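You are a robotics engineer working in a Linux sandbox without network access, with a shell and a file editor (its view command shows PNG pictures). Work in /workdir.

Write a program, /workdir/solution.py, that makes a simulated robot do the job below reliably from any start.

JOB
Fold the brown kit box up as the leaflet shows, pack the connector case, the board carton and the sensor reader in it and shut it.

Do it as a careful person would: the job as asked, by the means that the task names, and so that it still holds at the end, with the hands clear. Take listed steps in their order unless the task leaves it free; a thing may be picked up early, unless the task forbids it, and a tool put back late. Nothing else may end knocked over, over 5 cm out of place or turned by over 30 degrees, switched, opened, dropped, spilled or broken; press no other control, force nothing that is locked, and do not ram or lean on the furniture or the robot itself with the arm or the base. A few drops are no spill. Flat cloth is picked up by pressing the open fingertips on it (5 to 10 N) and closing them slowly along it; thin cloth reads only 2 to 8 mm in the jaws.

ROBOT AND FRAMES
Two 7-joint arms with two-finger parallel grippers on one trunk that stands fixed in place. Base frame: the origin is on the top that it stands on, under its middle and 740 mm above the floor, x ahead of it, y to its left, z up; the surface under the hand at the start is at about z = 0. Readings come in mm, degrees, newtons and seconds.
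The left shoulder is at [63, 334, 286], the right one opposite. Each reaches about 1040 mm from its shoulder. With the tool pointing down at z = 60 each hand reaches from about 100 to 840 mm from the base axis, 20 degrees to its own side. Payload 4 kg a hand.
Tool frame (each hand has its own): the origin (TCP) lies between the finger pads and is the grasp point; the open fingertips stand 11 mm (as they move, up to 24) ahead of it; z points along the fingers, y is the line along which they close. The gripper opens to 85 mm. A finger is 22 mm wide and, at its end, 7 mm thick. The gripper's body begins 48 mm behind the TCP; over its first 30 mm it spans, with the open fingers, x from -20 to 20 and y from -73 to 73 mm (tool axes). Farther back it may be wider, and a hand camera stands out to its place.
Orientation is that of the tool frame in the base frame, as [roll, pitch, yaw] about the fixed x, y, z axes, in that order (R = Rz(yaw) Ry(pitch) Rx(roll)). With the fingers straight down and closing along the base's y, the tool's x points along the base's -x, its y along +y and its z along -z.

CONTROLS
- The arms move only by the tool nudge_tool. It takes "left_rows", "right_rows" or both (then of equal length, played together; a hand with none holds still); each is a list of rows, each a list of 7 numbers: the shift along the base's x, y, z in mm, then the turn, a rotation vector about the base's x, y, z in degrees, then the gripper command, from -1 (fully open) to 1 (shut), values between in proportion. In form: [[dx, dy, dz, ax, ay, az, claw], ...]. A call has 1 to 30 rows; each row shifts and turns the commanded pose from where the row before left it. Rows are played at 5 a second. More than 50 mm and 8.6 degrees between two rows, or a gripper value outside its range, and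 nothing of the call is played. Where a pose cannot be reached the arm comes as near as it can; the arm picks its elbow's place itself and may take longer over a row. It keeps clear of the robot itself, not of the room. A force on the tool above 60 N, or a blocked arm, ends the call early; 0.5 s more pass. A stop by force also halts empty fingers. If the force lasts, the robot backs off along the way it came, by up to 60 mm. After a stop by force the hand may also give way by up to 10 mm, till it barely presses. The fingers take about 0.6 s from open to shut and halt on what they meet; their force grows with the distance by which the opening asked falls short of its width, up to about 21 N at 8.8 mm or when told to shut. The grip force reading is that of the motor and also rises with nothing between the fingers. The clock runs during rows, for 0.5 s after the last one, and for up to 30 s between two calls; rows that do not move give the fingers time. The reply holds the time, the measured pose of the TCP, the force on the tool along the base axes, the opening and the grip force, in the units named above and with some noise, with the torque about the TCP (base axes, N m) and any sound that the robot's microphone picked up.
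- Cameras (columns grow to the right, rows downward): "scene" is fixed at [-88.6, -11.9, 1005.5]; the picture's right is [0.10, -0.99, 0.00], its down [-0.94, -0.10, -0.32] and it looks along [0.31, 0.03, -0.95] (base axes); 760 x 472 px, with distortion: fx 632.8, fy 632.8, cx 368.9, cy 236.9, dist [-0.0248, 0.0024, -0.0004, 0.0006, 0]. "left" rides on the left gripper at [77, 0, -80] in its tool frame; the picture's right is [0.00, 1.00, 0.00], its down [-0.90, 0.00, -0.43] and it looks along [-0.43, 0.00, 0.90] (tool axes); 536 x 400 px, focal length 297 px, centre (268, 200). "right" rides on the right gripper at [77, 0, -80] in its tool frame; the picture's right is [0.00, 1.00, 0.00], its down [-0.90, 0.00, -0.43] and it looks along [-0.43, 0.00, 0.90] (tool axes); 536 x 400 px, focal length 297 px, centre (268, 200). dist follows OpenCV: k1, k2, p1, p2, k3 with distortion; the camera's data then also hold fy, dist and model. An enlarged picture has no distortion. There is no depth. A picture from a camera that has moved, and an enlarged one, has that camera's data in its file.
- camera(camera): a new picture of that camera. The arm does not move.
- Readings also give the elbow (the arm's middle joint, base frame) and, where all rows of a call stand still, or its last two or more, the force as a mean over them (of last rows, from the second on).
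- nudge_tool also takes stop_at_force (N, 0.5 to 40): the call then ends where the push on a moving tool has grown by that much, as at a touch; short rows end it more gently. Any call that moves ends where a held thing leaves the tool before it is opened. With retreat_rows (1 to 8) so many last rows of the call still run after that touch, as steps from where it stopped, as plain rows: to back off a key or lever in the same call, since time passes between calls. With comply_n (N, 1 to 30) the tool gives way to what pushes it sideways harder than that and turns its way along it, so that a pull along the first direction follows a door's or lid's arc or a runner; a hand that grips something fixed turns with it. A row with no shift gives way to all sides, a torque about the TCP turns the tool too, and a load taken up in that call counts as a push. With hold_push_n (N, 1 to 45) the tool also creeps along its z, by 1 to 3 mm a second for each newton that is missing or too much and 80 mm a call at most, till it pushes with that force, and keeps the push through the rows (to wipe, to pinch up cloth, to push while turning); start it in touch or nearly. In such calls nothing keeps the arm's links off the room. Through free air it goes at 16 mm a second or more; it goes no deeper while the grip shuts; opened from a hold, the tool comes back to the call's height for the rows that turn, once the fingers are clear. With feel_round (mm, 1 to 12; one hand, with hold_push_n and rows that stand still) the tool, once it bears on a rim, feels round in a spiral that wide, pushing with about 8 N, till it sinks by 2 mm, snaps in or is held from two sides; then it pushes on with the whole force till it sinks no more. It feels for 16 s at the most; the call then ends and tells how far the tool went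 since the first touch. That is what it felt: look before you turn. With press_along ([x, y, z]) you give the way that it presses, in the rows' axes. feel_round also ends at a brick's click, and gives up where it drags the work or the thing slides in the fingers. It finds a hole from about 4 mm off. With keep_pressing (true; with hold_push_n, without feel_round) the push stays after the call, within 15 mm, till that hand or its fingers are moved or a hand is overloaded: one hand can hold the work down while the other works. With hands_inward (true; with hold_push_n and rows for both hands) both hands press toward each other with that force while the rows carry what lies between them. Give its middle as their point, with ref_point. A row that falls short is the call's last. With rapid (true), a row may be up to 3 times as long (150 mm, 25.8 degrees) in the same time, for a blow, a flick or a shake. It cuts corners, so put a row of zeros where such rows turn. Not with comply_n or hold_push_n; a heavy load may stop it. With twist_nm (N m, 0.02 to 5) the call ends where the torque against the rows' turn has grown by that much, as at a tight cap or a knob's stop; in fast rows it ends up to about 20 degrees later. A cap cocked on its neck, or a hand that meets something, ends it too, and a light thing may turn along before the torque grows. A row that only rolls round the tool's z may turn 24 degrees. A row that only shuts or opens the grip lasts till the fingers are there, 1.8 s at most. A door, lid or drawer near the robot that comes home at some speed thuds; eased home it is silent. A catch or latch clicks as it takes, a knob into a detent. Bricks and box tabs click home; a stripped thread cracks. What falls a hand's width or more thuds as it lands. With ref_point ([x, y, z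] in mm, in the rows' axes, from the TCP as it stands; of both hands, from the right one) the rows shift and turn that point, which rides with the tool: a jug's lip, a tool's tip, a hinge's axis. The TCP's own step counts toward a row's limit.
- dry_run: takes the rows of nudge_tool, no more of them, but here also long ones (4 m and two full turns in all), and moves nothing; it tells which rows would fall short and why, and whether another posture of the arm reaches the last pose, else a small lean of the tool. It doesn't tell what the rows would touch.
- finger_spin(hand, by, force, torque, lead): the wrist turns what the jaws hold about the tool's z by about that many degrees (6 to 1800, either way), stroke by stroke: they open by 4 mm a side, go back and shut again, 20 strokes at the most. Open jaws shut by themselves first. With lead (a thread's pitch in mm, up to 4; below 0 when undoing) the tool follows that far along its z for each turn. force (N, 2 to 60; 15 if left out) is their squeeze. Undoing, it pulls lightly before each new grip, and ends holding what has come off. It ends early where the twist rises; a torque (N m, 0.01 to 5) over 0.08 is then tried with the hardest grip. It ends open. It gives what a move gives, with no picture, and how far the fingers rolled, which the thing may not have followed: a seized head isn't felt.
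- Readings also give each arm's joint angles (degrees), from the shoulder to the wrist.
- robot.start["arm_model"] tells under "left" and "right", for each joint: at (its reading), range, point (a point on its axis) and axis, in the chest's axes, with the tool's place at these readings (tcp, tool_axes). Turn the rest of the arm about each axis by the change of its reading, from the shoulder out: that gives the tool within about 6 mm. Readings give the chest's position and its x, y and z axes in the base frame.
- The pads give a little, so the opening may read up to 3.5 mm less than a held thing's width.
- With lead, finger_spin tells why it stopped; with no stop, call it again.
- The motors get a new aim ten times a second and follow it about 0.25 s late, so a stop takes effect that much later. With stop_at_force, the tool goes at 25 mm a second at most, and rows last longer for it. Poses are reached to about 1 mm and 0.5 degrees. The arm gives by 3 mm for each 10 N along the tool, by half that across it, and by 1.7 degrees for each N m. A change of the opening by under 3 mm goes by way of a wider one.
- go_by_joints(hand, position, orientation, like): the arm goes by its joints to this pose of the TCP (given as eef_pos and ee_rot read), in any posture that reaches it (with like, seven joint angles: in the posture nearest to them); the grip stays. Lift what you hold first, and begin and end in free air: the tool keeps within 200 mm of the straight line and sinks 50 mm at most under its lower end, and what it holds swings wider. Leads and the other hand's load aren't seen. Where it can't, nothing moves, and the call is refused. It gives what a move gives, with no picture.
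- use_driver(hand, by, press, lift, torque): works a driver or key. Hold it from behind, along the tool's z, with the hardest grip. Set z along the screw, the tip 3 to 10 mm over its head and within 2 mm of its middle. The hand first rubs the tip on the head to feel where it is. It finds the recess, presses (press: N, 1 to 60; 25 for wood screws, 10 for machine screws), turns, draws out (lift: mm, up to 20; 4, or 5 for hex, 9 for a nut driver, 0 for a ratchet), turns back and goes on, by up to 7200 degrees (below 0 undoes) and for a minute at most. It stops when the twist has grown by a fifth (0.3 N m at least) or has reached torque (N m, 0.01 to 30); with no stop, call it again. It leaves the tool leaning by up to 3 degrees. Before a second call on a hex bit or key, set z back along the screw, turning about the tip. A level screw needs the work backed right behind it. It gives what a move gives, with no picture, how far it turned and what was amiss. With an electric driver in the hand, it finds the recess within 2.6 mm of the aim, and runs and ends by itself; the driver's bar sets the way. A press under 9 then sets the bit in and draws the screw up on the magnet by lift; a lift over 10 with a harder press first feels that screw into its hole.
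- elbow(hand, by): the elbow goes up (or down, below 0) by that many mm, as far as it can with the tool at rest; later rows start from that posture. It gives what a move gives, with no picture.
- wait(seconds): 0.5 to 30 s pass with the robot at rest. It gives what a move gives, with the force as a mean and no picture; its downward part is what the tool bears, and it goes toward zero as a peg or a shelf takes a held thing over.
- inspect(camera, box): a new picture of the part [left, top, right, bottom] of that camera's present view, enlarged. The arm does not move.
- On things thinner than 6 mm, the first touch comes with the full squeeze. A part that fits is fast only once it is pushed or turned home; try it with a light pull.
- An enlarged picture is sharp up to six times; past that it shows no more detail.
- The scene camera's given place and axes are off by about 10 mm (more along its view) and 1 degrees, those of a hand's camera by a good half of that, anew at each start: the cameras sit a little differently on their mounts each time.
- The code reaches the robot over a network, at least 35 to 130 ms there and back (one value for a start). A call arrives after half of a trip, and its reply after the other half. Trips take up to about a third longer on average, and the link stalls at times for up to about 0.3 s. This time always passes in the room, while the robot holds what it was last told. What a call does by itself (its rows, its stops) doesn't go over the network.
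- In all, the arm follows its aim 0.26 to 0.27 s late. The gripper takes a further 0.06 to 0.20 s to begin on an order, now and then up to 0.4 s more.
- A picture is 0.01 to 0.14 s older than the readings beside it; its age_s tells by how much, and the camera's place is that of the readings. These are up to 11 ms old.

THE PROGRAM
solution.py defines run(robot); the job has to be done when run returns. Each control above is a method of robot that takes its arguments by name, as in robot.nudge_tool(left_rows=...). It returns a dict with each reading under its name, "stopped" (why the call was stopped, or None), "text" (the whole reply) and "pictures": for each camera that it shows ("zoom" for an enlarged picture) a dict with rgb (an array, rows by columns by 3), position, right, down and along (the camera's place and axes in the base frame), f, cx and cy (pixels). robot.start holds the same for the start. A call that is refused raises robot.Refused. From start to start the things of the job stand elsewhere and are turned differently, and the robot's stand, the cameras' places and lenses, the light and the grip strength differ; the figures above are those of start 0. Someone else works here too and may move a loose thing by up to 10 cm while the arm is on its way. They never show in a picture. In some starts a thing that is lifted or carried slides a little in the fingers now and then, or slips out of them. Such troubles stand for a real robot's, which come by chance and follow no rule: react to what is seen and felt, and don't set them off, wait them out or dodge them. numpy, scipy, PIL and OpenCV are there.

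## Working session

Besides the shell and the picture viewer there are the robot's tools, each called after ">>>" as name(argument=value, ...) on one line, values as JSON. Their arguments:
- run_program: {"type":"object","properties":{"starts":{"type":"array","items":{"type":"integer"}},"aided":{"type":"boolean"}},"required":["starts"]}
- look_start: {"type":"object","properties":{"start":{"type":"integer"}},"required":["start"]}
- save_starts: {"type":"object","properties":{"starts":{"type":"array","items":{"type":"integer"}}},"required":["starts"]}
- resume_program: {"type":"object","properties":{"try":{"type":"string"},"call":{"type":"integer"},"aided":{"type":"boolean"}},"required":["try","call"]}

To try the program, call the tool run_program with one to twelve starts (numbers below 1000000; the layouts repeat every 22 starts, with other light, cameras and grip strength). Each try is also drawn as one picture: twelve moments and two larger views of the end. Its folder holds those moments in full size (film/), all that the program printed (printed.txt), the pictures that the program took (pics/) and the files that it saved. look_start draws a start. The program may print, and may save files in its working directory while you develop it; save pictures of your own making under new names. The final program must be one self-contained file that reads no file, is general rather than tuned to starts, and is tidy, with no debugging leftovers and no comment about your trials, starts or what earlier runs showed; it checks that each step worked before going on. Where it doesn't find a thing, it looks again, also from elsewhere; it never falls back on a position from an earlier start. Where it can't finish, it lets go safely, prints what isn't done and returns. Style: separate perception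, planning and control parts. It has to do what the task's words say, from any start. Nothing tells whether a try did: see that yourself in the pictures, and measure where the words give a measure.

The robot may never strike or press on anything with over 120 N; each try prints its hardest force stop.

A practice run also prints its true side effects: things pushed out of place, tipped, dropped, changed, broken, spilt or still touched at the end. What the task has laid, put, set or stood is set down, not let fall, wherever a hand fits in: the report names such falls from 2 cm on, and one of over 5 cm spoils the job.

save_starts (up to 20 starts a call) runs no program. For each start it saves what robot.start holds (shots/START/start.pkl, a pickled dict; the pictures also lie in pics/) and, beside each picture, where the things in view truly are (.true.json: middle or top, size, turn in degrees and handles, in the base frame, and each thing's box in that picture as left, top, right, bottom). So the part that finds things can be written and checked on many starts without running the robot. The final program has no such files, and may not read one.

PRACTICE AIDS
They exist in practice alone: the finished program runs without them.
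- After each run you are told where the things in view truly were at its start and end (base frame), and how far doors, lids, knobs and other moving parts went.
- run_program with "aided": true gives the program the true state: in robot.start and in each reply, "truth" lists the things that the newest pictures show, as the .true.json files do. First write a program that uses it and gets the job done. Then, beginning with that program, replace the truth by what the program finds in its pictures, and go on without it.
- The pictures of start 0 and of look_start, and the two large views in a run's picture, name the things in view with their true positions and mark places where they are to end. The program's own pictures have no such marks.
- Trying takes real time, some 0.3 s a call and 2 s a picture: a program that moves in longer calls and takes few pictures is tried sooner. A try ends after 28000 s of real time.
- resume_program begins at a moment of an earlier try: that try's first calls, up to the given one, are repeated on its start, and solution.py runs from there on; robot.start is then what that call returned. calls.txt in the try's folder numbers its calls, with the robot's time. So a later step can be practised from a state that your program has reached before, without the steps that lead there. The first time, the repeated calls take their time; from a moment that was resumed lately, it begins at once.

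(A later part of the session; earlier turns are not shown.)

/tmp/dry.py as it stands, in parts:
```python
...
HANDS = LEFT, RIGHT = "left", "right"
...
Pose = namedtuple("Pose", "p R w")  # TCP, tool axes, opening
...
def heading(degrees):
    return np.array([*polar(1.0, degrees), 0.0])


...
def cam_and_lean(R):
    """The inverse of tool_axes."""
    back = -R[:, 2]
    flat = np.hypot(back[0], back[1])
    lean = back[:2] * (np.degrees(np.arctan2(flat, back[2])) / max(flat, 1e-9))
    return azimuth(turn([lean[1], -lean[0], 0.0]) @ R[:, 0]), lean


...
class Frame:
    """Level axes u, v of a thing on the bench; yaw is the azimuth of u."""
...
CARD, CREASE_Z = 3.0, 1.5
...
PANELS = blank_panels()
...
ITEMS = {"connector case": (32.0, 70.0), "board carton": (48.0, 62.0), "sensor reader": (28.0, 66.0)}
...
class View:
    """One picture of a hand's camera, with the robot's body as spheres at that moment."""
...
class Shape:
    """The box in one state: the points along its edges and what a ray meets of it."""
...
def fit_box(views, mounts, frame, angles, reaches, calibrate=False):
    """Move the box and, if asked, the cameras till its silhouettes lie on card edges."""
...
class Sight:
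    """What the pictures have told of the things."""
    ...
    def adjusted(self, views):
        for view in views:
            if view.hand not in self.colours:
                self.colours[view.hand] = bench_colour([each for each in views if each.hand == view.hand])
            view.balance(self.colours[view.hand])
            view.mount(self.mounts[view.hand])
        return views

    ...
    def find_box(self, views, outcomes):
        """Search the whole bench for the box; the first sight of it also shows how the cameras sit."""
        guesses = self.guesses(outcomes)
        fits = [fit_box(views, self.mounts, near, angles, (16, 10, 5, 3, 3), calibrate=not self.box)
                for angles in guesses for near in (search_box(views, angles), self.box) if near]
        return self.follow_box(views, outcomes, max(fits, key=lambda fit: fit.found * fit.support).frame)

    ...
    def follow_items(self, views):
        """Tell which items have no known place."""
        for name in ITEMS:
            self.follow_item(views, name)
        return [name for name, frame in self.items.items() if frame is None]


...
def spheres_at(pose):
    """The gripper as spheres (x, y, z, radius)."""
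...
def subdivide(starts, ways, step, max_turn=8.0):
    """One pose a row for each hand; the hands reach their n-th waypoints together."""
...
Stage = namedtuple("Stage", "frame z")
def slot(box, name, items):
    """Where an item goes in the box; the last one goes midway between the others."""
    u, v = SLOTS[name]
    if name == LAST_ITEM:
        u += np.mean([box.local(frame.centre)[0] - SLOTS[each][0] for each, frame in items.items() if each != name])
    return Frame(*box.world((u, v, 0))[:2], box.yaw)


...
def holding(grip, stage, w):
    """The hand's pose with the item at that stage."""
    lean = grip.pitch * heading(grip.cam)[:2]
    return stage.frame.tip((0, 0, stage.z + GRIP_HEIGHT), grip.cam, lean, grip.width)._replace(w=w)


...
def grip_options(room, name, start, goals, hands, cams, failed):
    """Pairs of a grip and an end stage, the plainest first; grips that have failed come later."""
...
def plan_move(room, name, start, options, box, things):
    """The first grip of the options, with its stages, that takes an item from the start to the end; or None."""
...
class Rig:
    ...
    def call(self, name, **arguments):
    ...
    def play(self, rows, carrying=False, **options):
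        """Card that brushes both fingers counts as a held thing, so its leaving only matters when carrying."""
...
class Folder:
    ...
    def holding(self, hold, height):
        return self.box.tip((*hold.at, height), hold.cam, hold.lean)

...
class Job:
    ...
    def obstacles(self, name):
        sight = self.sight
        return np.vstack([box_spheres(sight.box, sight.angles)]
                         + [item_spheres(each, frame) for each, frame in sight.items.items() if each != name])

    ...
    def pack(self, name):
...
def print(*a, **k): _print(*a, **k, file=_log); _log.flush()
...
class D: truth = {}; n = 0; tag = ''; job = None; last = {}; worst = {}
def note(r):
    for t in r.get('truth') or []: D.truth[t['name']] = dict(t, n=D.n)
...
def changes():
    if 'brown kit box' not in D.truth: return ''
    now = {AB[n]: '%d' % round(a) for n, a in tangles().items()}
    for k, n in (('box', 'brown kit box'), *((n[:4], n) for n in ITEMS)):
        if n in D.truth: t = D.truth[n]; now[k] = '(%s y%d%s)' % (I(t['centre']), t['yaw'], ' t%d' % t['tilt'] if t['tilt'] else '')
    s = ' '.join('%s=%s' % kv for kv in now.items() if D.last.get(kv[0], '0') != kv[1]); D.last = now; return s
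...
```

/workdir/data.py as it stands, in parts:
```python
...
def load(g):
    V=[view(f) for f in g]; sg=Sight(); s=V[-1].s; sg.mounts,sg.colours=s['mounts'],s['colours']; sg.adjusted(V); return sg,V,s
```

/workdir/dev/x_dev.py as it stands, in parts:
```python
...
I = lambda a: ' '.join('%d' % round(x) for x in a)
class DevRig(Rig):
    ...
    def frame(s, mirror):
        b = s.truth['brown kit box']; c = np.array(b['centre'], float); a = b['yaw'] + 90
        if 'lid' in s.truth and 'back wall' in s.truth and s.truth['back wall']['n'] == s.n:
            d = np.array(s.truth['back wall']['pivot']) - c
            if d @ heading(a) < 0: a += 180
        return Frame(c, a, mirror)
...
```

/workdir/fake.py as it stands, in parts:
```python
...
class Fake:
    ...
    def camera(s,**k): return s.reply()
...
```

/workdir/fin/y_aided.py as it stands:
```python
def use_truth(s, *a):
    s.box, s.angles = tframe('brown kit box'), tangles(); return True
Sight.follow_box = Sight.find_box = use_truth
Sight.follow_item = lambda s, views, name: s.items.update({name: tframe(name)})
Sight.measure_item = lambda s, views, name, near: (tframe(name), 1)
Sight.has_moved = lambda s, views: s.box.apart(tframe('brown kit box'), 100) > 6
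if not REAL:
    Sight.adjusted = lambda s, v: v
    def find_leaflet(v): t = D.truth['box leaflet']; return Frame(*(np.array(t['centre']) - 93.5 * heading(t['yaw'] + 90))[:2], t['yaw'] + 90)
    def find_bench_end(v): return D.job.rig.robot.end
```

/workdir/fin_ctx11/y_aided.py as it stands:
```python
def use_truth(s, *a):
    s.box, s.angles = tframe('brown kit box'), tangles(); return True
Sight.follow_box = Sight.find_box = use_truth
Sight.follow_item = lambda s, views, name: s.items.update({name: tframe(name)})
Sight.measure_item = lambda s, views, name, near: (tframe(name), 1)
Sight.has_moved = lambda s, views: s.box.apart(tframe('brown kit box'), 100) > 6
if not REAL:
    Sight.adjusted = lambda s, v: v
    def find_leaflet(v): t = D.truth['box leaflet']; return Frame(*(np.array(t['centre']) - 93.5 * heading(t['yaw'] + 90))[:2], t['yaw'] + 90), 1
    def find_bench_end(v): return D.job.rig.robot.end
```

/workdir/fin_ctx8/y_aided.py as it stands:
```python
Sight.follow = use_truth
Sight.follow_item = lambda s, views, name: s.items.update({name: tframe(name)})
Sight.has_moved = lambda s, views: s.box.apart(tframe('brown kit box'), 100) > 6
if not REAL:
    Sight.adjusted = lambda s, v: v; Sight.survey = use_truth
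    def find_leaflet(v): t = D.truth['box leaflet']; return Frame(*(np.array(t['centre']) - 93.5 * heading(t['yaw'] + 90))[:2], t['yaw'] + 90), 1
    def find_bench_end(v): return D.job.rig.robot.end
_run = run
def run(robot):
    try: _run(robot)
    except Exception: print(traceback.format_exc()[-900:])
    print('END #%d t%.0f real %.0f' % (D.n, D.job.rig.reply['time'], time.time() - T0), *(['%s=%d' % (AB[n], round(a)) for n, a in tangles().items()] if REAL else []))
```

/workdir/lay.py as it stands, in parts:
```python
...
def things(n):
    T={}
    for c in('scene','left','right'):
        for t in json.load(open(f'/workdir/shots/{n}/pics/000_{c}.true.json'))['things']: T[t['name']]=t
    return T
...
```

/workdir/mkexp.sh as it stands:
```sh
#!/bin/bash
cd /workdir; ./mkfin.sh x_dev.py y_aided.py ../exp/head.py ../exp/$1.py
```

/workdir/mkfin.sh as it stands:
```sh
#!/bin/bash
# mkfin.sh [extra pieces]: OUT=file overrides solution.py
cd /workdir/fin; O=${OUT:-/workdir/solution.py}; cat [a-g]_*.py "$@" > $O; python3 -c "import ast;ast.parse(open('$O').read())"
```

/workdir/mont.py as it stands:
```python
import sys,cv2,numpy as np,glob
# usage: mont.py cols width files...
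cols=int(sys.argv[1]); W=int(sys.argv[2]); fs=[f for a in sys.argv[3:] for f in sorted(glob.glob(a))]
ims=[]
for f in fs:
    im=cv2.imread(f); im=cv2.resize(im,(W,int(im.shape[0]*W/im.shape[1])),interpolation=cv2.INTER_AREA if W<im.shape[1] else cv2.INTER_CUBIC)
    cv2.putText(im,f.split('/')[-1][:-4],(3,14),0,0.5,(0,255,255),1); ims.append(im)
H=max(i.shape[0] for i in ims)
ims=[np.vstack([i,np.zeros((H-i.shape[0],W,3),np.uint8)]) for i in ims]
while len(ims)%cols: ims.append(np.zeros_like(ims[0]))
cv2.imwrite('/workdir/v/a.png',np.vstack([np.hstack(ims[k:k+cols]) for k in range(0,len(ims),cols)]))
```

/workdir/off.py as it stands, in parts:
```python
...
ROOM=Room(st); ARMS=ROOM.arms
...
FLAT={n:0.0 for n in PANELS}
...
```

View /workdir/v/a.png

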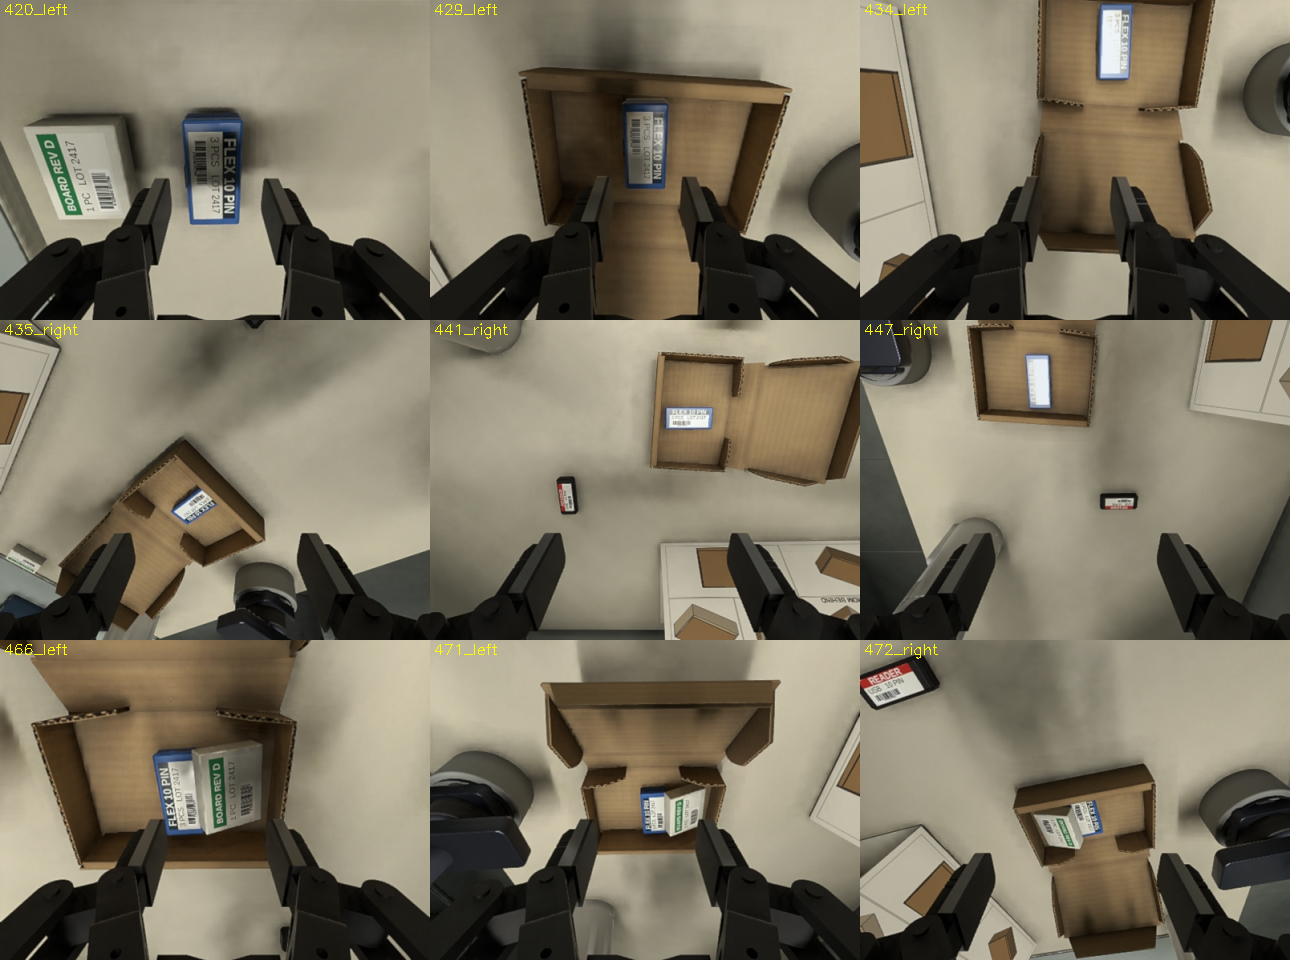

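```bash
cd /workdir && cat off.py data.py | head -70; cat runs/075_start119/printed.txt; cat fake.py | head -90
```

```text
"""offline helpers"""
import pickle,glob,json,time,sys,os,numpy as np,cv2
np.set_printoptions(precision=1,suppress=True,linewidth=200)
G={}; exec(compile(''.join(open('/workdir/fin/'+f).read() for f in sorted(os.listdir('/workdir/fin')) if f[0] in 'abcd' and f.endswith('.py')),'fin','exec'),G); globals().update({k:v for k,v in G.items() if not k.startswith('__')})
from lay import things
st=pickle.load(open('/workdir/shots/6/start.pkl','rb'))
ROOM=Room(st); ARMS=ROOM.arms
def view(f):
    s=pickle.load(open(f,'rb')); body=np.vstack([ARMS[h].spheres(s['q'][h],s['pose'][h][2]) for h in HANDS]+[ARMS[h].column for h in HANDS]+[ROOM.post])
    v=View(s['cam'],s['pic'],body); v.s=s; return v
FLAT={n:0.0 for n in PANELS}
def draw(v,shape,scale=2):
    im=cv2.resize(np.clip(v.rgb[...,::-1],0,255).astype(np.uint8),None,fx=scale,fy=scale,interpolation=cv2.INTER_CUBIC)
    i,p,n=shape.silhouette(v)
    for a in p: cv2.circle(im,tuple(np.int32(a*scale*16-8).tolist()),16,(0,0,255),-1,shift=4)
    return im
"""groups of shots with truth"""
from off import *
TN = {n: 'brown kit box ' + n.replace('far', 'right').replace('near', 'left').replace('wing', 'lid wing').replace('flap', 'lid flap') for n in PANELS}
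AB = {n: ''.join(w[0] for w in n.split()) for n in PANELS}; AB.update({'front wall': 'FW', 'back wall': 'BW', 'wall top': 'WT', 'inner wall': 'IW', 'lid': 'L', 'flap': 'F'})
def tframe(T,n): return Frame(*T[n]['centre'][:2],T[n]['yaw'])
def tangles(T): return {n: T[TN[n]]['now'] if TN[n] in T else 0.0 for n in PANELS}
def groups(run, site):
    out=[]; last=None
    for f in sorted(glob.glob(f'runs/{run}/shot*.pkl')):
        d=pickle.load(open(f,'rb'))
        if d['site'].startswith(site):
            if last==d['n']-1: out[-1].append(f)
            else: out.append([f])
            last=d['n']
    return out
def load(g):
    V=[view(f) for f in g]; sg=Sight(); s=V[-1].s; sg.mounts,sg.colours=s['mounts'],s['colours']; sg.adjusted(V); return sg,V,s
A motion failed: the connector case is not where it was
A motion failed: the edge slipped off the finger
Stopped: the connector case is out of reach. Not done: pack the connector case; pack the board carton; pack the sensor reader; shut the lid and tuck its flap in.
"""kinematic dry run: python3 fake.py LAYOUT..."""
import sys,pickle,json,numpy as np,os
from scipy.spatial.transform import Rotation
from lay import things
class Fake:
    class Refused(Exception): pass
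    def __init__(s,n):
        st=pickle.load(open(f'/workdir/shots/{n}/start.pkl','rb')); s.T=things(n)
        for k in G['PANELS']:
            if k!='base': s.T[G['TN'][k]]={'name':G['TN'][k],'now':0.}
        s.arms={h:G['Arm'](st['arm_model'][h],np.array(st['chest position'])) for h in G['HANDS']}
        s.q={h:np.array(st[h+'_joint angles']) for h in s.arms}; s.t=0; s.end=float(os.environ.get('END',510 if n in(1,4,7,16,18) else 410))
        s.cmd={h:G['Pose'](*s.arms[h].forward(s.q[h])[:2],85.) for h in s.arms}
        s.start=dict(st,truth=list(s.T.values()))
    def reply(s):
        r={'time':s.t,'stopped':None,'text':'','pictures':{},'truth':list(s.T.values())}
        fr=sys._getframe(); names={}
        while fr: names[fr.f_code.co_name]=fr.f_locals; fr=fr.f_back
        for h,c in s.cmd.items():
            F=np.zeros(3); p=c.p; w=c.w
            if 'crease' in names and 'engage' not in names and h==names['crease']['hand']: F=20*names['crease']['out']; p=p+(6*names['crease']['out'] if 'missing' not in names['crease'] else 0)
            if 'slide' in names and 'hover' not in names: F=names['slide']['self'].box.axes[:,0]*(6 if h=='right' else -6)
            if 'drag' in names and w<1 and 'hover' not in names and 'fly' not in names: w=9
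            if 'roll_front' in names and w<1 and h=='right' and 'engage' not in names and 'raise_front' not in names: w=9; r['text']='heard: click'
            if 'raise_front' in names and h=='right': F=names['raise_front']['self'].box.axes[:,0]*6
            if 'move_item' in names and h==names['move_item']['grip'].hand: w=max(w,names['move_item']['grip'].width-1.5)
            r.update({h+'_eef_pos':p,h+'_ee_rot':Rotation.from_matrix(c.R).as_euler('xyz',degrees=True),h+'_width':w,h+'_ft_force':F,h+'_joint angles':s.q[h]})
        return r
    def nudge_tool(s,left_rows=None,right_rows=None,**k):
        for h,rows in(('left',left_rows),('right',right_rows)):
            for r in rows or []:
                assert np.linalg.norm(r[:3])<=50 and np.linalg.norm(r[3:6])<=8.6
                c=s.cmd[h]; s.cmd[h]=G['Pose'](c.p+r[:3],G['turn'](r[3:6])@c.R,(1-r[6])*42.5)
                q=s.arms[h].follow(s.q[h],s.cmd[h],40)
                if q is not None: s.q[h]=q
        s.t+=0.65+0.2*len(left_rows or right_rows); return s.reply()
    def go_by_joints(s,hand,position,orientation,like):
        s.t+=1+np.abs(s.q[hand]-like).max()/20
        s.q[hand]=np.array(like); s.cmd[hand]=G['Pose'](np.array(position),Rotation.from_euler('xyz',orientation,degrees=True).as_matrix(),s.cmd[hand].w); return s.reply()
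    def camera(s,**k): return s.reply()
    inspect=wait=camera
    def put(s,name,f): s.T[name].update(centre=[*f.centre[:2],2],yaw=f.yaw)
    def moved(s,stages):
        n=min(G['ITEMS'],key=lambda n:np.linalg.norm(np.array(s.T[n]['centre'][:2])-stages[0].frame.centre[:2])); s.put(n,stages[-1].frame)
    def effect(s,m,a,job):
        n=m.__name__; A={}
        if n=='slide': s.put('brown kit box',a[0].frames[-1])
        if n=='drag': s.put('brown kit box',a[0])
        if n=='crease': A={a[1]:50 if a[1]=='flap' else 88}
        if n=='ear': A={a[1]:83,a[1].split()[0]+' side':79}
        if n=='stand': A={a[1]:88}
        if n=='roll_front': A={'front wall':90,'wall top':85,'inner wall':95}
        if n=='back_wall': A={'back wall':41,'lid':3}
        if n=='shut': A={'back wall':87,'lid':91,'flap':86}
        for k,v in A.items(): s.T[G['TN'][k]]['now']=v
for n in sys.argv[1:]:
    print('=====',n); G={}; exec(compile(open('/tmp/dry.py').read(),'dry.py','exec'),G)
    G['run'](Fake(int(n)))
```

View /workdir/runs/075_start119/film.png

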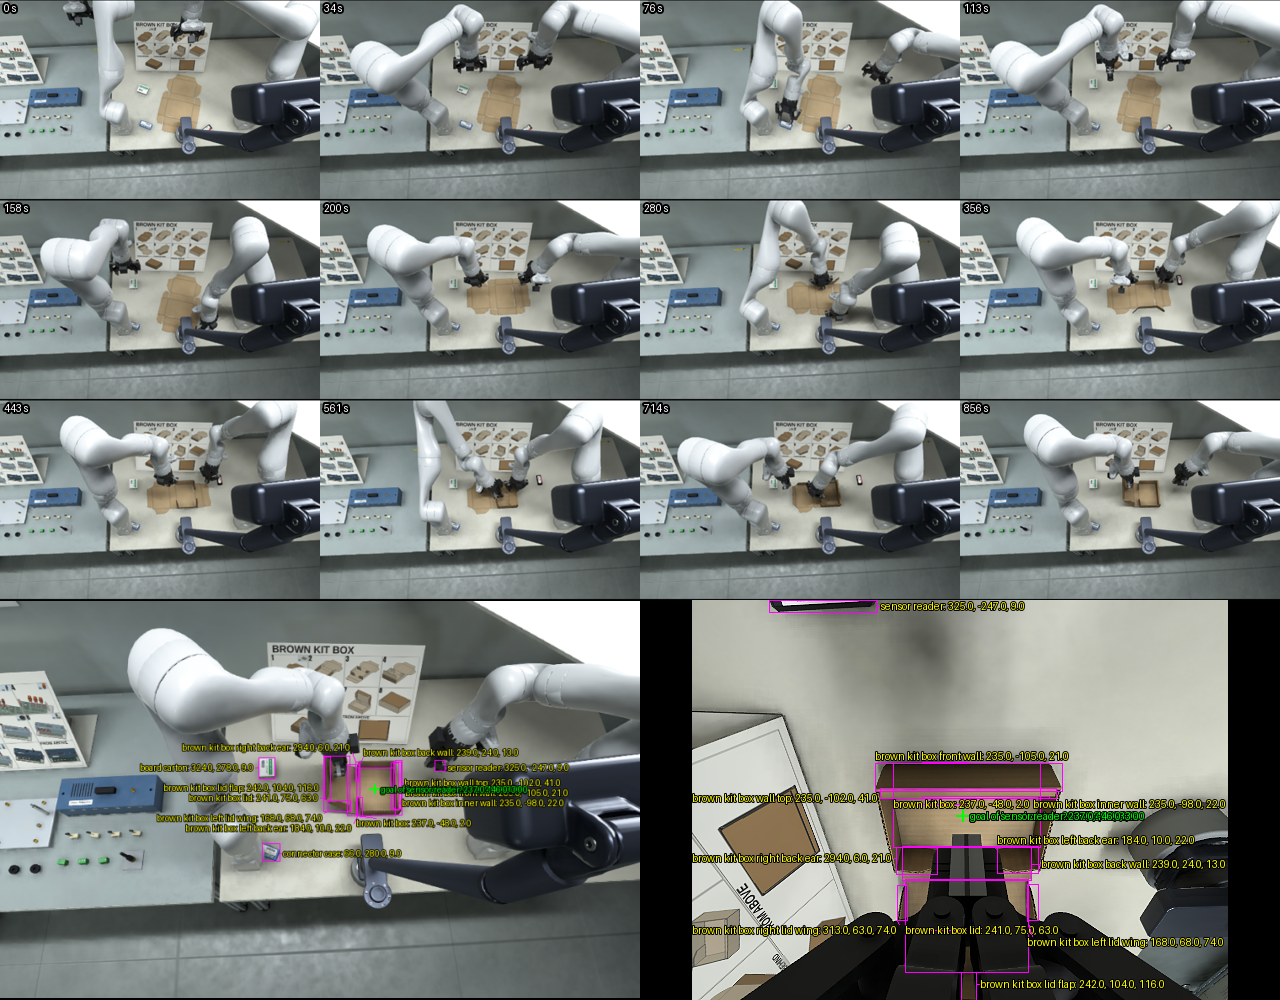

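```bash
cd /workdir && cat lay.py | head -30; python3 - <<'E'
from off import *
for h in HANDS: print(h, ARMS[h].points[:3], ARMS[h].limits.T)
for n in range(22):
    T=things(n)
    print(n, *['%s(%d,%d y%d)'%(k[:4],*T[k]['centre'][:2],T[k]['yaw']) for k in ['brown kit box',*ITEMS] if k in T])
import json
for p in sorted(glob.glob('runs/075_start119/pics/*.png'))[:26]:
    print(p.split('/')[-1],[round(x) for x in json.load(open(p[:-4]+'.json'))['position']],end=';')
E
```

```text
import json,numpy as np,cv2
def things(n):
    T={}
    for c in('scene','left','right'):
        for t in json.load(open(f'/workdir/shots/{n}/pics/000_{c}.true.json'))['things']: T[t['name']]=t
    return T
half=[(0,-141.5),(70,-138.5),(73,-103),(76.5,-56),(79.5,-102),(103,-102),(114,-78),(115.5,-53),(115.5,53),(114,78),(103,98),(79.5,98),(76.5,57),(72,100),(95,115),(102,133),(102,181),(72,192),(66,199),(55,228.5),(0,228.5)]
OUT=np.array(half+[(-u,v) for u,v in half[::-1]])
def rot(a): a=np.radians(a); return np.array([[np.cos(a),-np.sin(a)],[np.sin(a),np.cos(a)]])
def P(p): p=np.atleast_2d(p); return np.round(np.c_[(560-p[:,1]),(560-p[:,0])]*0.33).astype(np.int32)
if __name__=='__main__':
  tiles=[]
  for n in range(22):
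    T=things(n); im=np.full((235,370,3),255,np.uint8)
    b=T['brown kit box']; cv2.fillPoly(im,[P(OUT@rot(b['yaw']).T+b['centre'][:2])],(120,170,210))
    cv2.polylines(im,[P(OUT+(232,-30))],True,(150,150,150))
    s=''
    for name,col,sz in(('connector case',(255,0,0),None),('board carton',(0,160,0),None),('sensor reader',(0,0,220),None)):
        if name not in T: s+=' no '+name; continue
        t=T[name]; a,c=np.array(t['size'][:2])/2
        cv2.fillPoly(im,[P(np.array([(a,c),(a,-c),(-a,-c),(-a,c)])@rot(t['yaw']).T+t['centre'][:2])],col); s+=' | %s %s y%d'%(name[:4],np.round(t['centre'][:2]).astype(int),t['yaw'])
    t=T['box leaflet']; aw=rot(t['yaw']+90)[:,0]; f=np.array(t['centre'][:2])-96.5*aw; e=np.array([-aw[1],aw[0]])
    cv2.polylines(im,[P([f-215*e,f+215*e])],False,(0,0,0),2)
    for c,r in(((0,0),45),((63,334),50),((63,-334),50)): cv2.circle(im,tuple(map(int,P(c)[0])),int(r*.33),(90,90,90),-1)
    cv2.putText(im,str(n),(4,16),0,.55,(0,0,0),1); cv2.rectangle(im,(0,0),(369,234),(0,0,0))
    tiles.append(im); print(n,np.round(b['centre'][:2]),b['yaw'],s,[k for k in T if 'brown' not in k and k not in('connector case','board carton','sensor reader','box leaflet')])
  tiles+=[tiles[0]*0]*2
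  cv2.imwrite('v/a.png',np.vstack([np.hstack(tiles[i:i+4]) for i in range(0,24,4)]))
  print(T['connector case'],T['board carton'],T['sensor reader'],T['box leaflet'])
left [[ 60.1 330.  157.6]
 [ 61.3 335.2 285.9]
 [126.4 326.6 485.9]] [[-175. -126. -175.    2. -175. -117. -175.]
 [ 175.  126.  175.  145.  175.  117.  175.]]
right [[  60.1 -330.   157.6]
 [  62.2 -334.9  285.9]
 [ 146.6 -305.2  476.5]] [[-175. -126. -175.    2. -175. -117. -175.]
 [ 175.  126.  175.  145.  175.  117.  175.]]
0 brow(152,-25 y-60) conn(272,316 y-127) boar(183,201 y22) sens(236,-201 y-159)
1 brow(78,160 y-125) conn(178,377 y160) boar(300,427 y-144) sens(112,-118 y-5)
2 brow(158,11 y-115) conn(323,147 y-168) boar(228,163 y104) sens(160,-264 y66)
3 brow(154,-48 y-60) conn(257,265 y-138) boar(351,198 y164) sens(328,-178 y67)
4 brow(69,165 y-115) conn(184,381 y-169) boar(291,377 y-137) sens(80,-81 y139)
5 brow(169,-64 y-92) conn(64,165 y88) boar(285,93 y-120) sens(311,-263 y-24)
6 brow(146,22 y-80) conn(3,176 y-16) boar(238,309 y127) sens(267,-304 y-68)
7 brow(167,18 y-2) conn(320,218 y-154) boar(239,339 y129) sens(242,-243 y148)
8 brow(168,41 y-86) conn(187,213 y-55) boar(329,258 y63) sens(242,-207 y-148)
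9 brow(147,15 y-106) conn(65,210 y-24) boar(283,220 y156) sens(23,-122 y32)
10 brow(148,14 y-83) conn(132,195 y86) boar(269,181 y-150) sens(180,-172 y-5)
11 brow(159,128 y-115) conn(187,338 y137) boar(334,268 y-94) sens(163,-170 y-83)
12 brow(131,4 y-83) conn(276,326 y-15) boar(158,235 y-81) sens(177,-177 y169)
13 brow(138,-8 y-108) conn(306,97 y104) boar(308,235 y-98) sens(199,-285 y-37)
14 brow(124,28 y-92) conn(286,216 y-98) boar(139,225 y130) sens(204,-179 y123)
15 brow(168,-56 y-78) conn(160,123 y104) boar(306,220 y128) sens(304,-218 y88)
16 brow(94,139 y-90) conn(192,318 y-4) boar(242,431 y134) sens(191,-109 y135)
17 brow(176,-1 y-98) conn(243,218 y-1) boar(123,188 y168) sens(52,-188 y93)
18 brow(146,130 y-116) conn(254,303 y160) boar(348,370 y163) sens(286,-95 y136)
19 brow(140,-18 y-93) conn(161,313 y82) boar(168,188 y-129) sens(245,-329 y17)
20 brow(147,22 y-103) conn(313,151 y88) boar(247,246 y127) sens(178,-184 y16)
21 brow(151,26 y-108) conn(208,262 y-3) boar(322,240 y1) sens(128,-153 y111)
000_left.png [432, 468, 407];000_right.png [300, 0, 420];000_scene.png [-206, 163, 1051];006_left.png [185, 171, 380];007_right.png [184, -109, 378];010_left.png [251, 92, 370];011_right.png [250, -32, 368];017_left.png [328, 171, 370];018_right.png [326, -110, 370];022_left.png [255, 159, 133];031_left.png [250, 280, 172];037_left.png [177, 161, 66];046_left.png [184, 170, 380];047_right.png [185, -109, 379];053_left.png [250, 94, 370];054_right.png [250, -33, 369];059_left.png [327, 171, 370];060_right.png [327, -110, 369];066_right.png [105, -71, 105];075_right.png [323, -146, 143];080_left.png [314, 13, 159];081_right.png [290, -71, 156];083_left.png [314, 12, 111];084_right.png [288, -72, 110];097_left.png [311, 148, 256];098_right.png [153, -118, 255];
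```

```bash
cd /workdir && P=runs/075_start119; python3 - <<'E'
import cv2
for a,b in (('02_76s','v/f1.png'),('11_856s','v/f2.png')):
    im=cv2.imread('runs/075_start119/film/%s.png'%a); H,W=im.shape[:2]
    cv2.imwrite(b,im[int(H*.35):int(H*.8),int(W*.25):int(W*.65)])
E
python3 mont.py 3 430 $P/pics/010_left.png $P/pics/037_left.png $P/pics/046_left.png $P/pics/053_left.png v/f1.png v/f2.png; sed -n 18,50p $P/calls.txt | tr '\n' ';'
```

```text
18 55.4 s nudge_tool;19 57.2 s nudge_tool;20 60.0 s nudge_tool;21 61.4 s nudge_tool;22 63.2 s nudge_tool;23 64.6 s nudge_tool;24 64.7 s camera;25 76.3 s go_by_joints;26 77.5 s go_by_joints;27 78.9 s nudge_tool;28 80.0 s nudge_tool;29 80.1 s camera;30 83.9 s nudge_tool;31 85.7 s nudge_tool;32 95.0 s go_by_joints;33 106.2 s go_by_joints;34 107.2 s nudge_tool;35 107.3 s camera;36 107.4 s camera;37 113.2 s go_by_joints;38 118.9 s go_by_joints;39 119.9 s nudge_tool;40 120.0 s camera;41 120.1 s camera;42 125.6 s go_by_joints;43 130.9 s go_by_joints;44 131.9 s nudge_tool;45 131.9 s camera;46 132.1 s camera;47 148.8 s go_by_joints;48 151.1 s go_by_joints;49 152.1 s nudge_tool;50 153.3 s nudge_tool;
```

View /workdir/v/a.png

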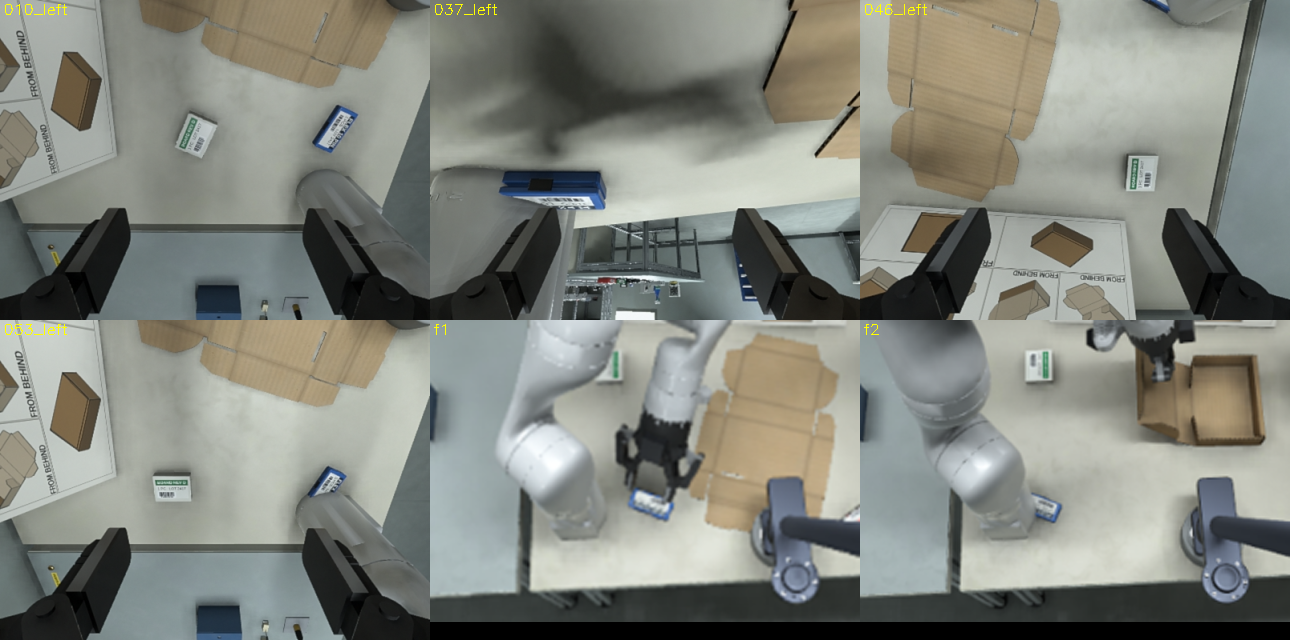

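```bash
cd /workdir && cat > unaided.py <<'E'
"""views from an unaided run's saved pictures"""
from off import *
def uview(run,name,w=85.):
    f=f'/workdir/runs/{run}/pics/{name}'; j=json.load(open(f+'.json')); j['rgb']=cv2.imread(f+'.png')[...,::-1]
    A=np.array([j['right'],j['down'],j['along']]); C=np.array([[0,1,0],[-.9,0,-.43],[-.43,0,.9]]); C/=np.linalg.norm(C,axis=1,keepdims=True)
    R=A.T@C; p=np.array(j['position'])-R@[77,0,-80]
    return View(name.split('_')[1],j,np.vstack([spheres_at(Pose(p,R,w)),ROOM.post,*[a.column for a in ARMS.values()]]))
def names(run): return [p.split('/')[-1][:-4] for p in sorted(glob.glob(f'/workdir/runs/{run}/pics/*.png'))[3:]]
def begin(run):
    sg=Sight(); V=sg.adjusted([uview(run,n) for n in names(run)[:6]]); sg.find_box(V,()); return sg,V
SHAPE={**FLAT,**{n:88. for n in PANELS if 'ear' in n or 'side' in n or 'wing' in n},'front wall':89.,'wall top':82.,'inner wall':97.,'flap':55.,'back wall':40.,'lid':2.}
E
python3 - <<'E'
from unaided import *
run='075_start127'; sg,V=begin(run); sg.angles=dict(SHAPE); sg.box=Frame(240,-52,0)
for g in (['414_left','415_right'],['429_left'],['434_left','435_right'],['440_left','441_right','446_left','447_right','451_left','452_right'],['466_left'],['471_left','472_right'],['484_left','485_right','489_left','490_right']):
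    V=sg.adjusted([uview(run,n) for n in g])
    fits=[fit_box(V,sg.mounts,Frame(x,-50,0),sg.angles,(16,10,5,3,3)) for x in (240,220,200)]
    f=max(fits,key=lambda f:f.found*f.support); sg.box=f.frame
    sg.items=dict.fromkeys(ITEMS); sg.follow_items(V)
    print(g[0],f.frame.centre[:2],round(f.frame.yaw,1),f.found,round(f.support,2),{k[:4]:(v.centre[:2].round(),v.yaw) for k,v in sg.items.items() if v})
E
P=runs/075_start127/pics; python3 mont.py 3 430 $P/414_left.png $P/415_right.png $P/477_right.png
```

```text
414_left [239.7 -50.2] -0.2 277 0.84 {}
429_left [193.6 -41.2] -3.9 61 0.61 {'conn': (array([199., -47.]), -1.0)}
434_left [194.6 -40.8] -3.7 218 0.8 {'conn': (array([198., -47.]), -1.0)}
440_left [195.1 -41.2] -3.8 687 0.82 {'conn': (array([198., -47.]), -1.0), 'boar': (array([323., 354.]), 270.0), 'sens': (array([ 326., -244.]), 90.0)}
466_left [198.7 -41.9] -3.2 61 0.64 {'conn': (array([201., -48.]), -1.0), 'boar': (array([242., -44.]), 0.0)}
471_left [197.8 -41.2] -3.4 199 0.64 {'conn': (array([201., -48.]), -1.0), 'sens': (array([ 326., -245.]), 91.0)}
484_left [198.8 -41.8] -3.2 381 0.81 {'boar': (array([243., -42.]), 0.0), 'sens': (array([ 335., -192.]), 91.0)}
```

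View /workdir/v/a.png

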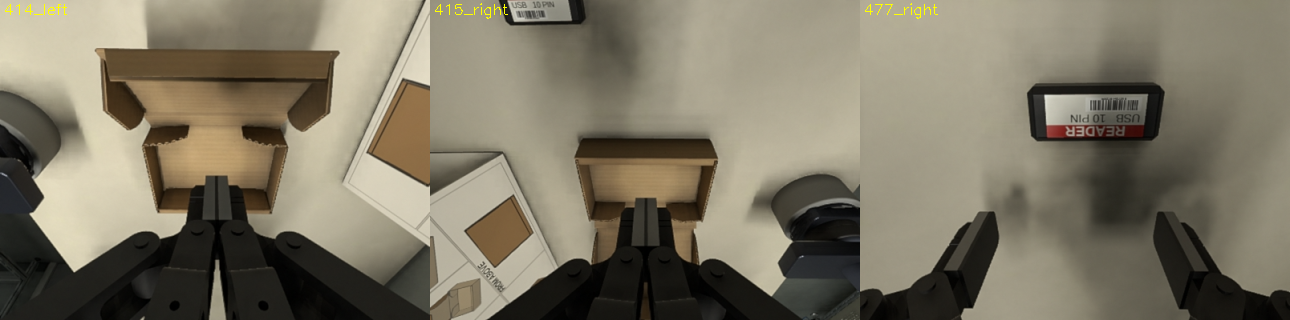

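```bash
cd /workdir && ls exp; cat exp/head.py; cat > exp/pack127.py <<'E'
def run(robot):
    job = Job(robot); s = job.sight
    job.rig.call('camera', camera='scene'); note(job.rig.robot.camera(camera='scene'))
    use_truth(s); s.items.update({'connector case': Frame(322, 278, 90), 'board carton': Frame(323, 354, 90), 'sensor reader': Frame(326, -245, 90)})
    Sight.adjusted = lambda s, v: v
    t = D.truth['box leaflet']; job.room.leaflet = Frame(*(np.array(t['centre']) - 93.5 * heading(t['yaw'] + 90))[:2], t['yaw'] + 90); job.room.bench_end = 410.
    job.room.box = Shape(s.box, s.angles).points
    print(changes())
    try: job.pack('connector case')
    except Exception: print(traceback.format_exc()[-900:])
    print(changes())
E
./mkexp.sh pack127; sed -n 368,390p runs/075_start127/calls.txt | tr '\n' ';'
```

```text
head.py
roll1.py
roll2.py
roll3.py
roll4.py
roll5.py
roll6.py
slide1.py
var.json

# ---- experiment harness ----
def snap(rig, hand, name):
    p = rig.call('camera', camera=hand)['pictures'][hand]
    cv2.imwrite('e_%s.png' % name, np.asarray(p['rgb'])[..., ::-1])
def begin(robot, end=410.0):
    job = Job(robot); r = job.rig
    job.views = lambda hands: [note(r.call('camera', camera=h)) for h in hands]
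    job.views(HANDS); note(r.call('camera', camera='scene')); use_truth(job.sight)
    t = D.truth.get('box leaflet')
    if t: job.room.leaflet = Frame(*(np.array(t['centre']) - 93.5 * heading(t['yaw'] + 90))[:2], t['yaw'] + 90)
    job.room.bench_end = end; job.room.box = Shape(job.sight.box, job.sight.angles).points
    print(changes()); return job
def where(f, hand):
    m = f.rig.measured(hand); a = f.rig.aim[hand]
    print('     tip', I(f.box.local(m.p + m.R[:, 2] * finger_length(m.w))), 'aim', I(f.box.local(a.p + a.R[:, 2] * finger_length(a.w))), 'w %.1f/%.1f grip %.0f' % (m.w, a.w, f.rig.reply[hand + '_finger_force']))
def run(robot):
    try: experiment(begin(robot))
    except Exception: print(traceback.format_exc()[-900:])
    print('END real %.0f' % (time.time() - T0))
368 776.1 s nudge_tool;369 776.1 s camera;370 776.2 s camera;371 790.2 s go_by_joints;372 792.7 s go_by_joints;373 793.9 s nudge_tool;374 795.1 s nudge_tool;375 795.1 s camera;376 797.6 s nudge_tool;377 799.2 s nudge_tool;378 805.9 s nudge_tool;379 807.1 s nudge_tool;380 809.6 s nudge_tool;381 811.4 s nudge_tool;382 812.8 s nudge_tool;383 812.9 s camera;384 815.3 s nudge_tool;385 818.5 s go_by_joints;386 820.2 s go_by_joints;387 821.2 s nudge_tool;388 821.3 s camera;389 821.4 s camera;390 823.4 s nudge_tool;
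```

```bash
cd /workdir && cat > exp/pack127.py <<'E'
def experiment(job):
    s, rig = job.sight, job.rig
    s.items.update({'connector case': Frame(*(rig.aim[LEFT].p + 20 * rig.aim[LEFT].R[:, 2])[:2], 90), 'board carton': Frame(323, 354, 90), 'sensor reader': Frame(326, -245, 90)})
    name = 'connector case'; start = Stage(s.items[name], 0.0)
    options = grip_options(job.room, name, start, [Stage(slot(s.box, name, s.items), CARD)], HANDS, (90, -90), [])
    grip, stages = plan_move(job.room, name, start, options, s.box, job.obstacles(name))
    print(grip, [(I(x.frame.centre[:2]), round(x.frame.yaw), x.z) for x in stages], I(cam_and_lean(rig.aim[LEFT].R)[:1]), cam_and_lean(rig.aim[LEFT].R)[1])
    rig.aim[LEFT] = rig.aim[LEFT]._replace(w=grip.width - 12)
    rows = subdivide({LEFT: rig.aim[LEFT]}, {LEFT: [holding(grip, x, grip.width - 12) for x in stages[1:-1]]}, 20)[LEFT]
    for k in range(0, len(rows), 3):
        rig.play({LEFT: rows[k:k + 3]}, carrying=True); note(rig.call('camera', camera='scene')); note(rig.call('camera', camera='right')); print('   ', I(rig.aim[LEFT].p), changes())
E
./mkexp.sh pack127
```

```text
(no output)
```

>>> resume_program(try="075_start127", call=377, aided=true)

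```text
start 127: the program ran to its end; ended at 818 s after 36 calls; force stops 0; side effects: kit box left side is still touched; kit case is still touched; picture: runs/076_start127/film.png
truly, at the start (base frame, mm): brown kit box middle [176.0, -1.0, 2.0], turned -98.0 degrees; connector case middle [243.0, 218.0, 9.0], turned -1.0 degrees; brown kit box inside top [178.0, -1.0, 3.0], turned -98.0 degrees; board carton middle [123.0, 188.0, 9.0], turned 168.0 degrees; sensor reader middle [52.0, -188.0, 9.0], turned 93.0 degrees; brown kit box lid flap middle [388.0, -32.0, 2.0], turned to 0.0 degrees (shut 90.0, open 0.0); brown kit box right lid wing middle [312.0, -108.0, 2.0], turned to 0.0 degrees (shut 90.0, open 0.0); box leaflet middle [512.0, 126.0, 133.0], turned -89.0 degrees; brown kit box lid middle [322.0, -22.0, 2.0], turned to -0.0 degrees (shut 90.0, open 0.0); brown kit box left lid wing middle [337.0, 63.0, 2.0], turned to 0.0 degrees (shut 90.0, open 0.0); brown kit box right back ear middle [237.0, -107.0, 2.0], turned to 0.0 degrees (shut 90.0, open 0.0); brown kit box back wall middle [252.0, -12.0, 2.0], turned to -0.0 degrees (shut 90.0, open 0.0); brown kit box left back ear middle [265.0, 83.0, 2.0], turned to 0.0 degrees (shut 90.0, open 0.0); brown kit box right side middle [163.0, -96.0, 2.0], turned to 0.0 degrees (shut 90.0, open 0.0); brown kit box left side middle [190.0, 94.0, 2.0], turned to 0.0 degrees (shut 90.0, open 0.0); hub hood middle [245.0, 725.0, 40.0], turned -90.0 degrees
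truly, at the end (base frame, mm): brown kit box middle [122.0, -30.0, 2.0], turned -7.0 degrees; connector case middle [211.0, -49.0, 48.0], turned -7.0 degrees; brown kit box inside top [122.0, -28.0, 3.0], turned -7.0 degrees; board carton middle [322.0, 354.0, 9.0], turned -90.0 degrees; sensor reader middle [325.0, -245.0, 9.0], turned 91.0 degrees; brown kit box right side middle [197.0, -39.0, 21.0], turned to 92.1 degrees (shut 90.0, open 0.0); brown kit box right back ear middle [182.0, 17.0, 20.0], turned to 87.5 degrees (shut 90.0, open 0.0); brown kit box wall top middle [116.0, -83.0, 41.0], turned to 81.9 degrees (shut 90.0, open 0.0); brown kit box inner wall middle [116.0, -79.0, 22.0], turned to 97.0 degrees (shut 90.0, open 0.0); brown kit box front wall middle [115.0, -87.0, 21.0], turned to 89.3 degrees (shut 90.0, open 0.0); brown kit box right lid wing middle [208.0, 84.0, 68.0], turned to 88.6 degrees (shut 90.0, open 0.0); brown kit box back wall middle [131.0, 42.0, 13.0], turned to 36.5 degrees (shut 90.0, open 0.0); brown kit box lid middle [137.0, 98.0, 55.0], turned to 0.1 degrees (shut 90.0, open 0.0); brown kit box left back ear middle [75.0, 30.0, 20.0], turned to 87.4 degrees (shut 90.0, open 0.0); brown kit box left side middle [47.0, -21.0, 21.0], turned to 92.0 degrees (shut 90.0, open 0.0); brown kit box lid flap middle [142.0, 138.0, 101.0], turned to 57.1 degrees (shut 90.0, open 0.0)
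truly, parts that move: brown kit box lid flap turns from 90 (shut) to 0 (open) degrees: 0 at the start, -0.1 to 107.8 on the way, 57.1 at the end; brown kit box right lid wing turns from 90 (shut) to 0 (open) degrees: 0 at the start, -0.1 to 165.2 on the way, 88.6 at the end; brown kit box lid turns from 90 (shut) to 0 (open) degrees: -0 at the start, -0.1 to 9.9 on the way, 0.1 at the end; brown kit box left lid wing turns from 90 (shut) to 0 (open) degrees: 0 at the start, 0 to 167.1 on the way, 88.8 at the end; brown kit box right back ear turns from 90 (shut) to 0 (open) degrees: 0 at the start, -64.2 to 161.1 on the way, 87.5 at the end; brown kit box back wall turns from 90 (shut) to 0 (open) degrees: -0 at the start, -0.3 to 90.6 on the way, 36.5 at the end; brown kit box left back ear turns from 90 (shut) to 0 (open) degrees: 0 at the start, -77.8 to 152.1 on the way, 87.4 at the end; brown kit box right side turns from 90 (shut) to 0 (open) degrees: 0 at the start, 0 to 157.5 on the way, 92.1 at the end
```

```bash
cd /workdir; cat runs/076_start127/log.txt | cut -c1-260; ls runs/076_start127/pics | tail -40 | grep png | tr '\n' ' '
```

```text
FW=89 WT=82 IW=97 BW=40 L=1 F=57 fs=89 fw=89 ffe=90 ns=88 nw=89 nfe=90 box=(239 -50 2 y0) conn=(319 280 9 y90) boar=(322 354 9 y-90) sens=(325 -245 9 y91)
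Grip(hand='left', cam=-90, pitch=0, width=32.0, spare=0) [('319 280', 90, 0.0), ('319 280', 90, 49.0), ('336 215', 90, 49.0), ('361 150', 90, 49.0), ('361 -20', 90, 49.0), ('197 -47', 0, 49.0), ('197 -47', 0, 3.0)] -1 [-0.3 -0.3]
  #4 t804 experiment:2005 l F0 0 -2 w32 z53.5 conn=(319 278 48 y90)
    319 280 76 
  #7 t805 experiment:2005 l F0 0 0 w32 z51.7 fbe=84 conn=(332 229 46 y89)
    332 231 76 conn=(332 229 47 y90)
  #10 t807 experiment:2005 l F0 0 0 w32 z51.6 conn=(348 181 46 y90)
    348 182 76 
  #13 t808 experiment:2005 l F-1 0 0 w32 z53.2 conn=(362 130 48 y90)
    361 131 76 
  #16 t809 experiment:2005 l F-1 1 0 w32 z52.9 nbe=83 conn=(360 73 47 y90)
    361 74 76 conn=(361 74 47 y90)
  #19 t811 experiment:2005 l F0 1 0 w32 z52.3 conn=(360 16 47 y90)
    361 18 76 
  #22 t812 experiment:2005 l F0 0 0 w32 z51.7 BW=39 box=(232 -50 2 y-1) conn=(348 -22 46 y82)
    347 -22 76 conn=(348 -22 46 y82 t1)
  #25 t814 experiment:2005 l F0 0 -1 w32 z50.6 BW=38 L=0 box=(189 -42 2 y-4) conn=(307 -30 45 y60)
    306 -29 76 conn=(308 -30 45 y60)
  #28 t815 experiment:2005 l F-1 0 -1 w32 z51.0 BW=37 box=(150 -34 2 y-5) conn=(265 -35 45 y37)
    265 -36 76 
  #31 t816 experiment:2005 l F6 -1 -1 w32 z52.5 fs=92 fbe=87 ns=92 nbe=87 box=(124 -30 2 y-6) conn=(227 -43 47 y15)
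    224 -42 76 
  #34 t818 experiment:2005 l F17 1 17 w24 z60.9 BW=36 fbe=88 box=(122 -30 2 y-7) conn=(212 -49 47 y-7 t40)
    197 -47 76 conn=(212 -49 48 y-7 t42)
END real 1126
431_scene.png 432_right.png 434_scene.png 435_right.png 437_scene.png 438_right.png 440_scene.png 441_right.png 443_scene.png 444_right.png 446_scene.png 447_right.png 449_scene.png 450_right.png 452_scene.png 453_right.png 455_scene.png 456_right.png 458_scene.png 459_right.png 
```

```bash
cd /workdir && for f in runs/0[5-7]*_start*/log.txt; do awk -v f=${f:5:12} '/^  move /{m=$0; on=1; s=""} on&&/^  #/{ if ($0 ~ /carry:|left the tool/) s=s " || " $0 } /^> |see /{ if (on && s!="") print f, m, s; on=0 }' $f; done > /tmp/carries.txt; wc -l /tmp/carries.txt; python3 - <<'E'
import re
for l in open('/tmp/carries.txt'):
    head,*parts=l.split('||')
    out=[]
    for p in parts:
        z=re.search(r'w(\d+) z([\d.-]+)',p); it=re.search(r'(conn|boar|sens)=\((-?\d+) (-?\d+) (-?\d+) y-?\d+( t\d+)?\)',p)
        if z and it:
            d=float(z.group(2))-4+8.5-int(it.group(4))
            if d>3.5 or it.group(5) and int(it.group(5)[2:])>3 or 'left the' in p: out.append('tip%s w%s %s z%s%s drop%.0f %s'%(z.group(2),z.group(1),it.group(1),it.group(4),it.group(5) or '',d,'LEFT '+re.search(r'row \d+',p).group(0) if 'left the' in p else ''))
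        elif 'left the' in p: out.append(p[:120])
    if out: print(re.sub(' +',' ',head)[:75],out)
E
```

```text
121 /tmp/carries.txt
058_start17/ move left -90 14 32.0 0 z10 n4 243 217 > 322 278  ['tip17.2 w32 conn z9 drop13 ']
058_start17/ move left 90 0 48.0 0 z49 n7 319 354 > 274 -45  ['tip51.6 w36 boar z9 drop47 LEFT row 21']
058_start17/ move left -90 0 48.0 0 z49 n7 363 136 > 274 -46  ['tip50.6 w36 boar z9 drop46 LEFT row 17']
058_start4/l move right 0 4 66.0 15 z49 n4 324 -244 > 232 -44  ['tip54.5 w66 sens z54 t1 drop5 ']
058_start9/l move left 0 36 70.0 0 z10 n4 67 210 > 322 355  ['tip18.5 w70 conn z19 drop4 ']
073_start1/l move left 90 0 48.0 0 z10 n4 301 427 > 322 355  ['tip14.5 w48 boar z9 drop10 ']
073_start1/l move left -90 0 32.0 0 z49 n7 323 279 > 199 -46  ['tip52.3 w20 conn z9 drop48 LEFT row 8']
073_start12/ move right -90 14 28.0 150 z10 n4 177 -175 > 325 -245  ['tip16.2 w28 sens z17 drop4 ']
073_start15/ move left 0 -4 70.0 0 z26 n5 160 124 > 322 355  ['tip31.1 w70 conn z25 t2 drop11 ']
073_start18/ move left -90 14 48.0 0 z80 n7 240 360 > 269 -47  ['tip75.7 w48 boar z72 t1 drop8 ', 'tip56.3 w48 boar z53 t1 drop8 ']
073_start20/ move left -90 4 48.0 0 z49 n7 322 278 > 275 -46  ['tip52.2 w36 boar z9 drop48 LEFT row 11']
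073_start21/ move right 0 20 66.0 15 z49 n4 242 -243 > 230 -42  ['tip55.6 w66 sens z56 drop4 ']
```

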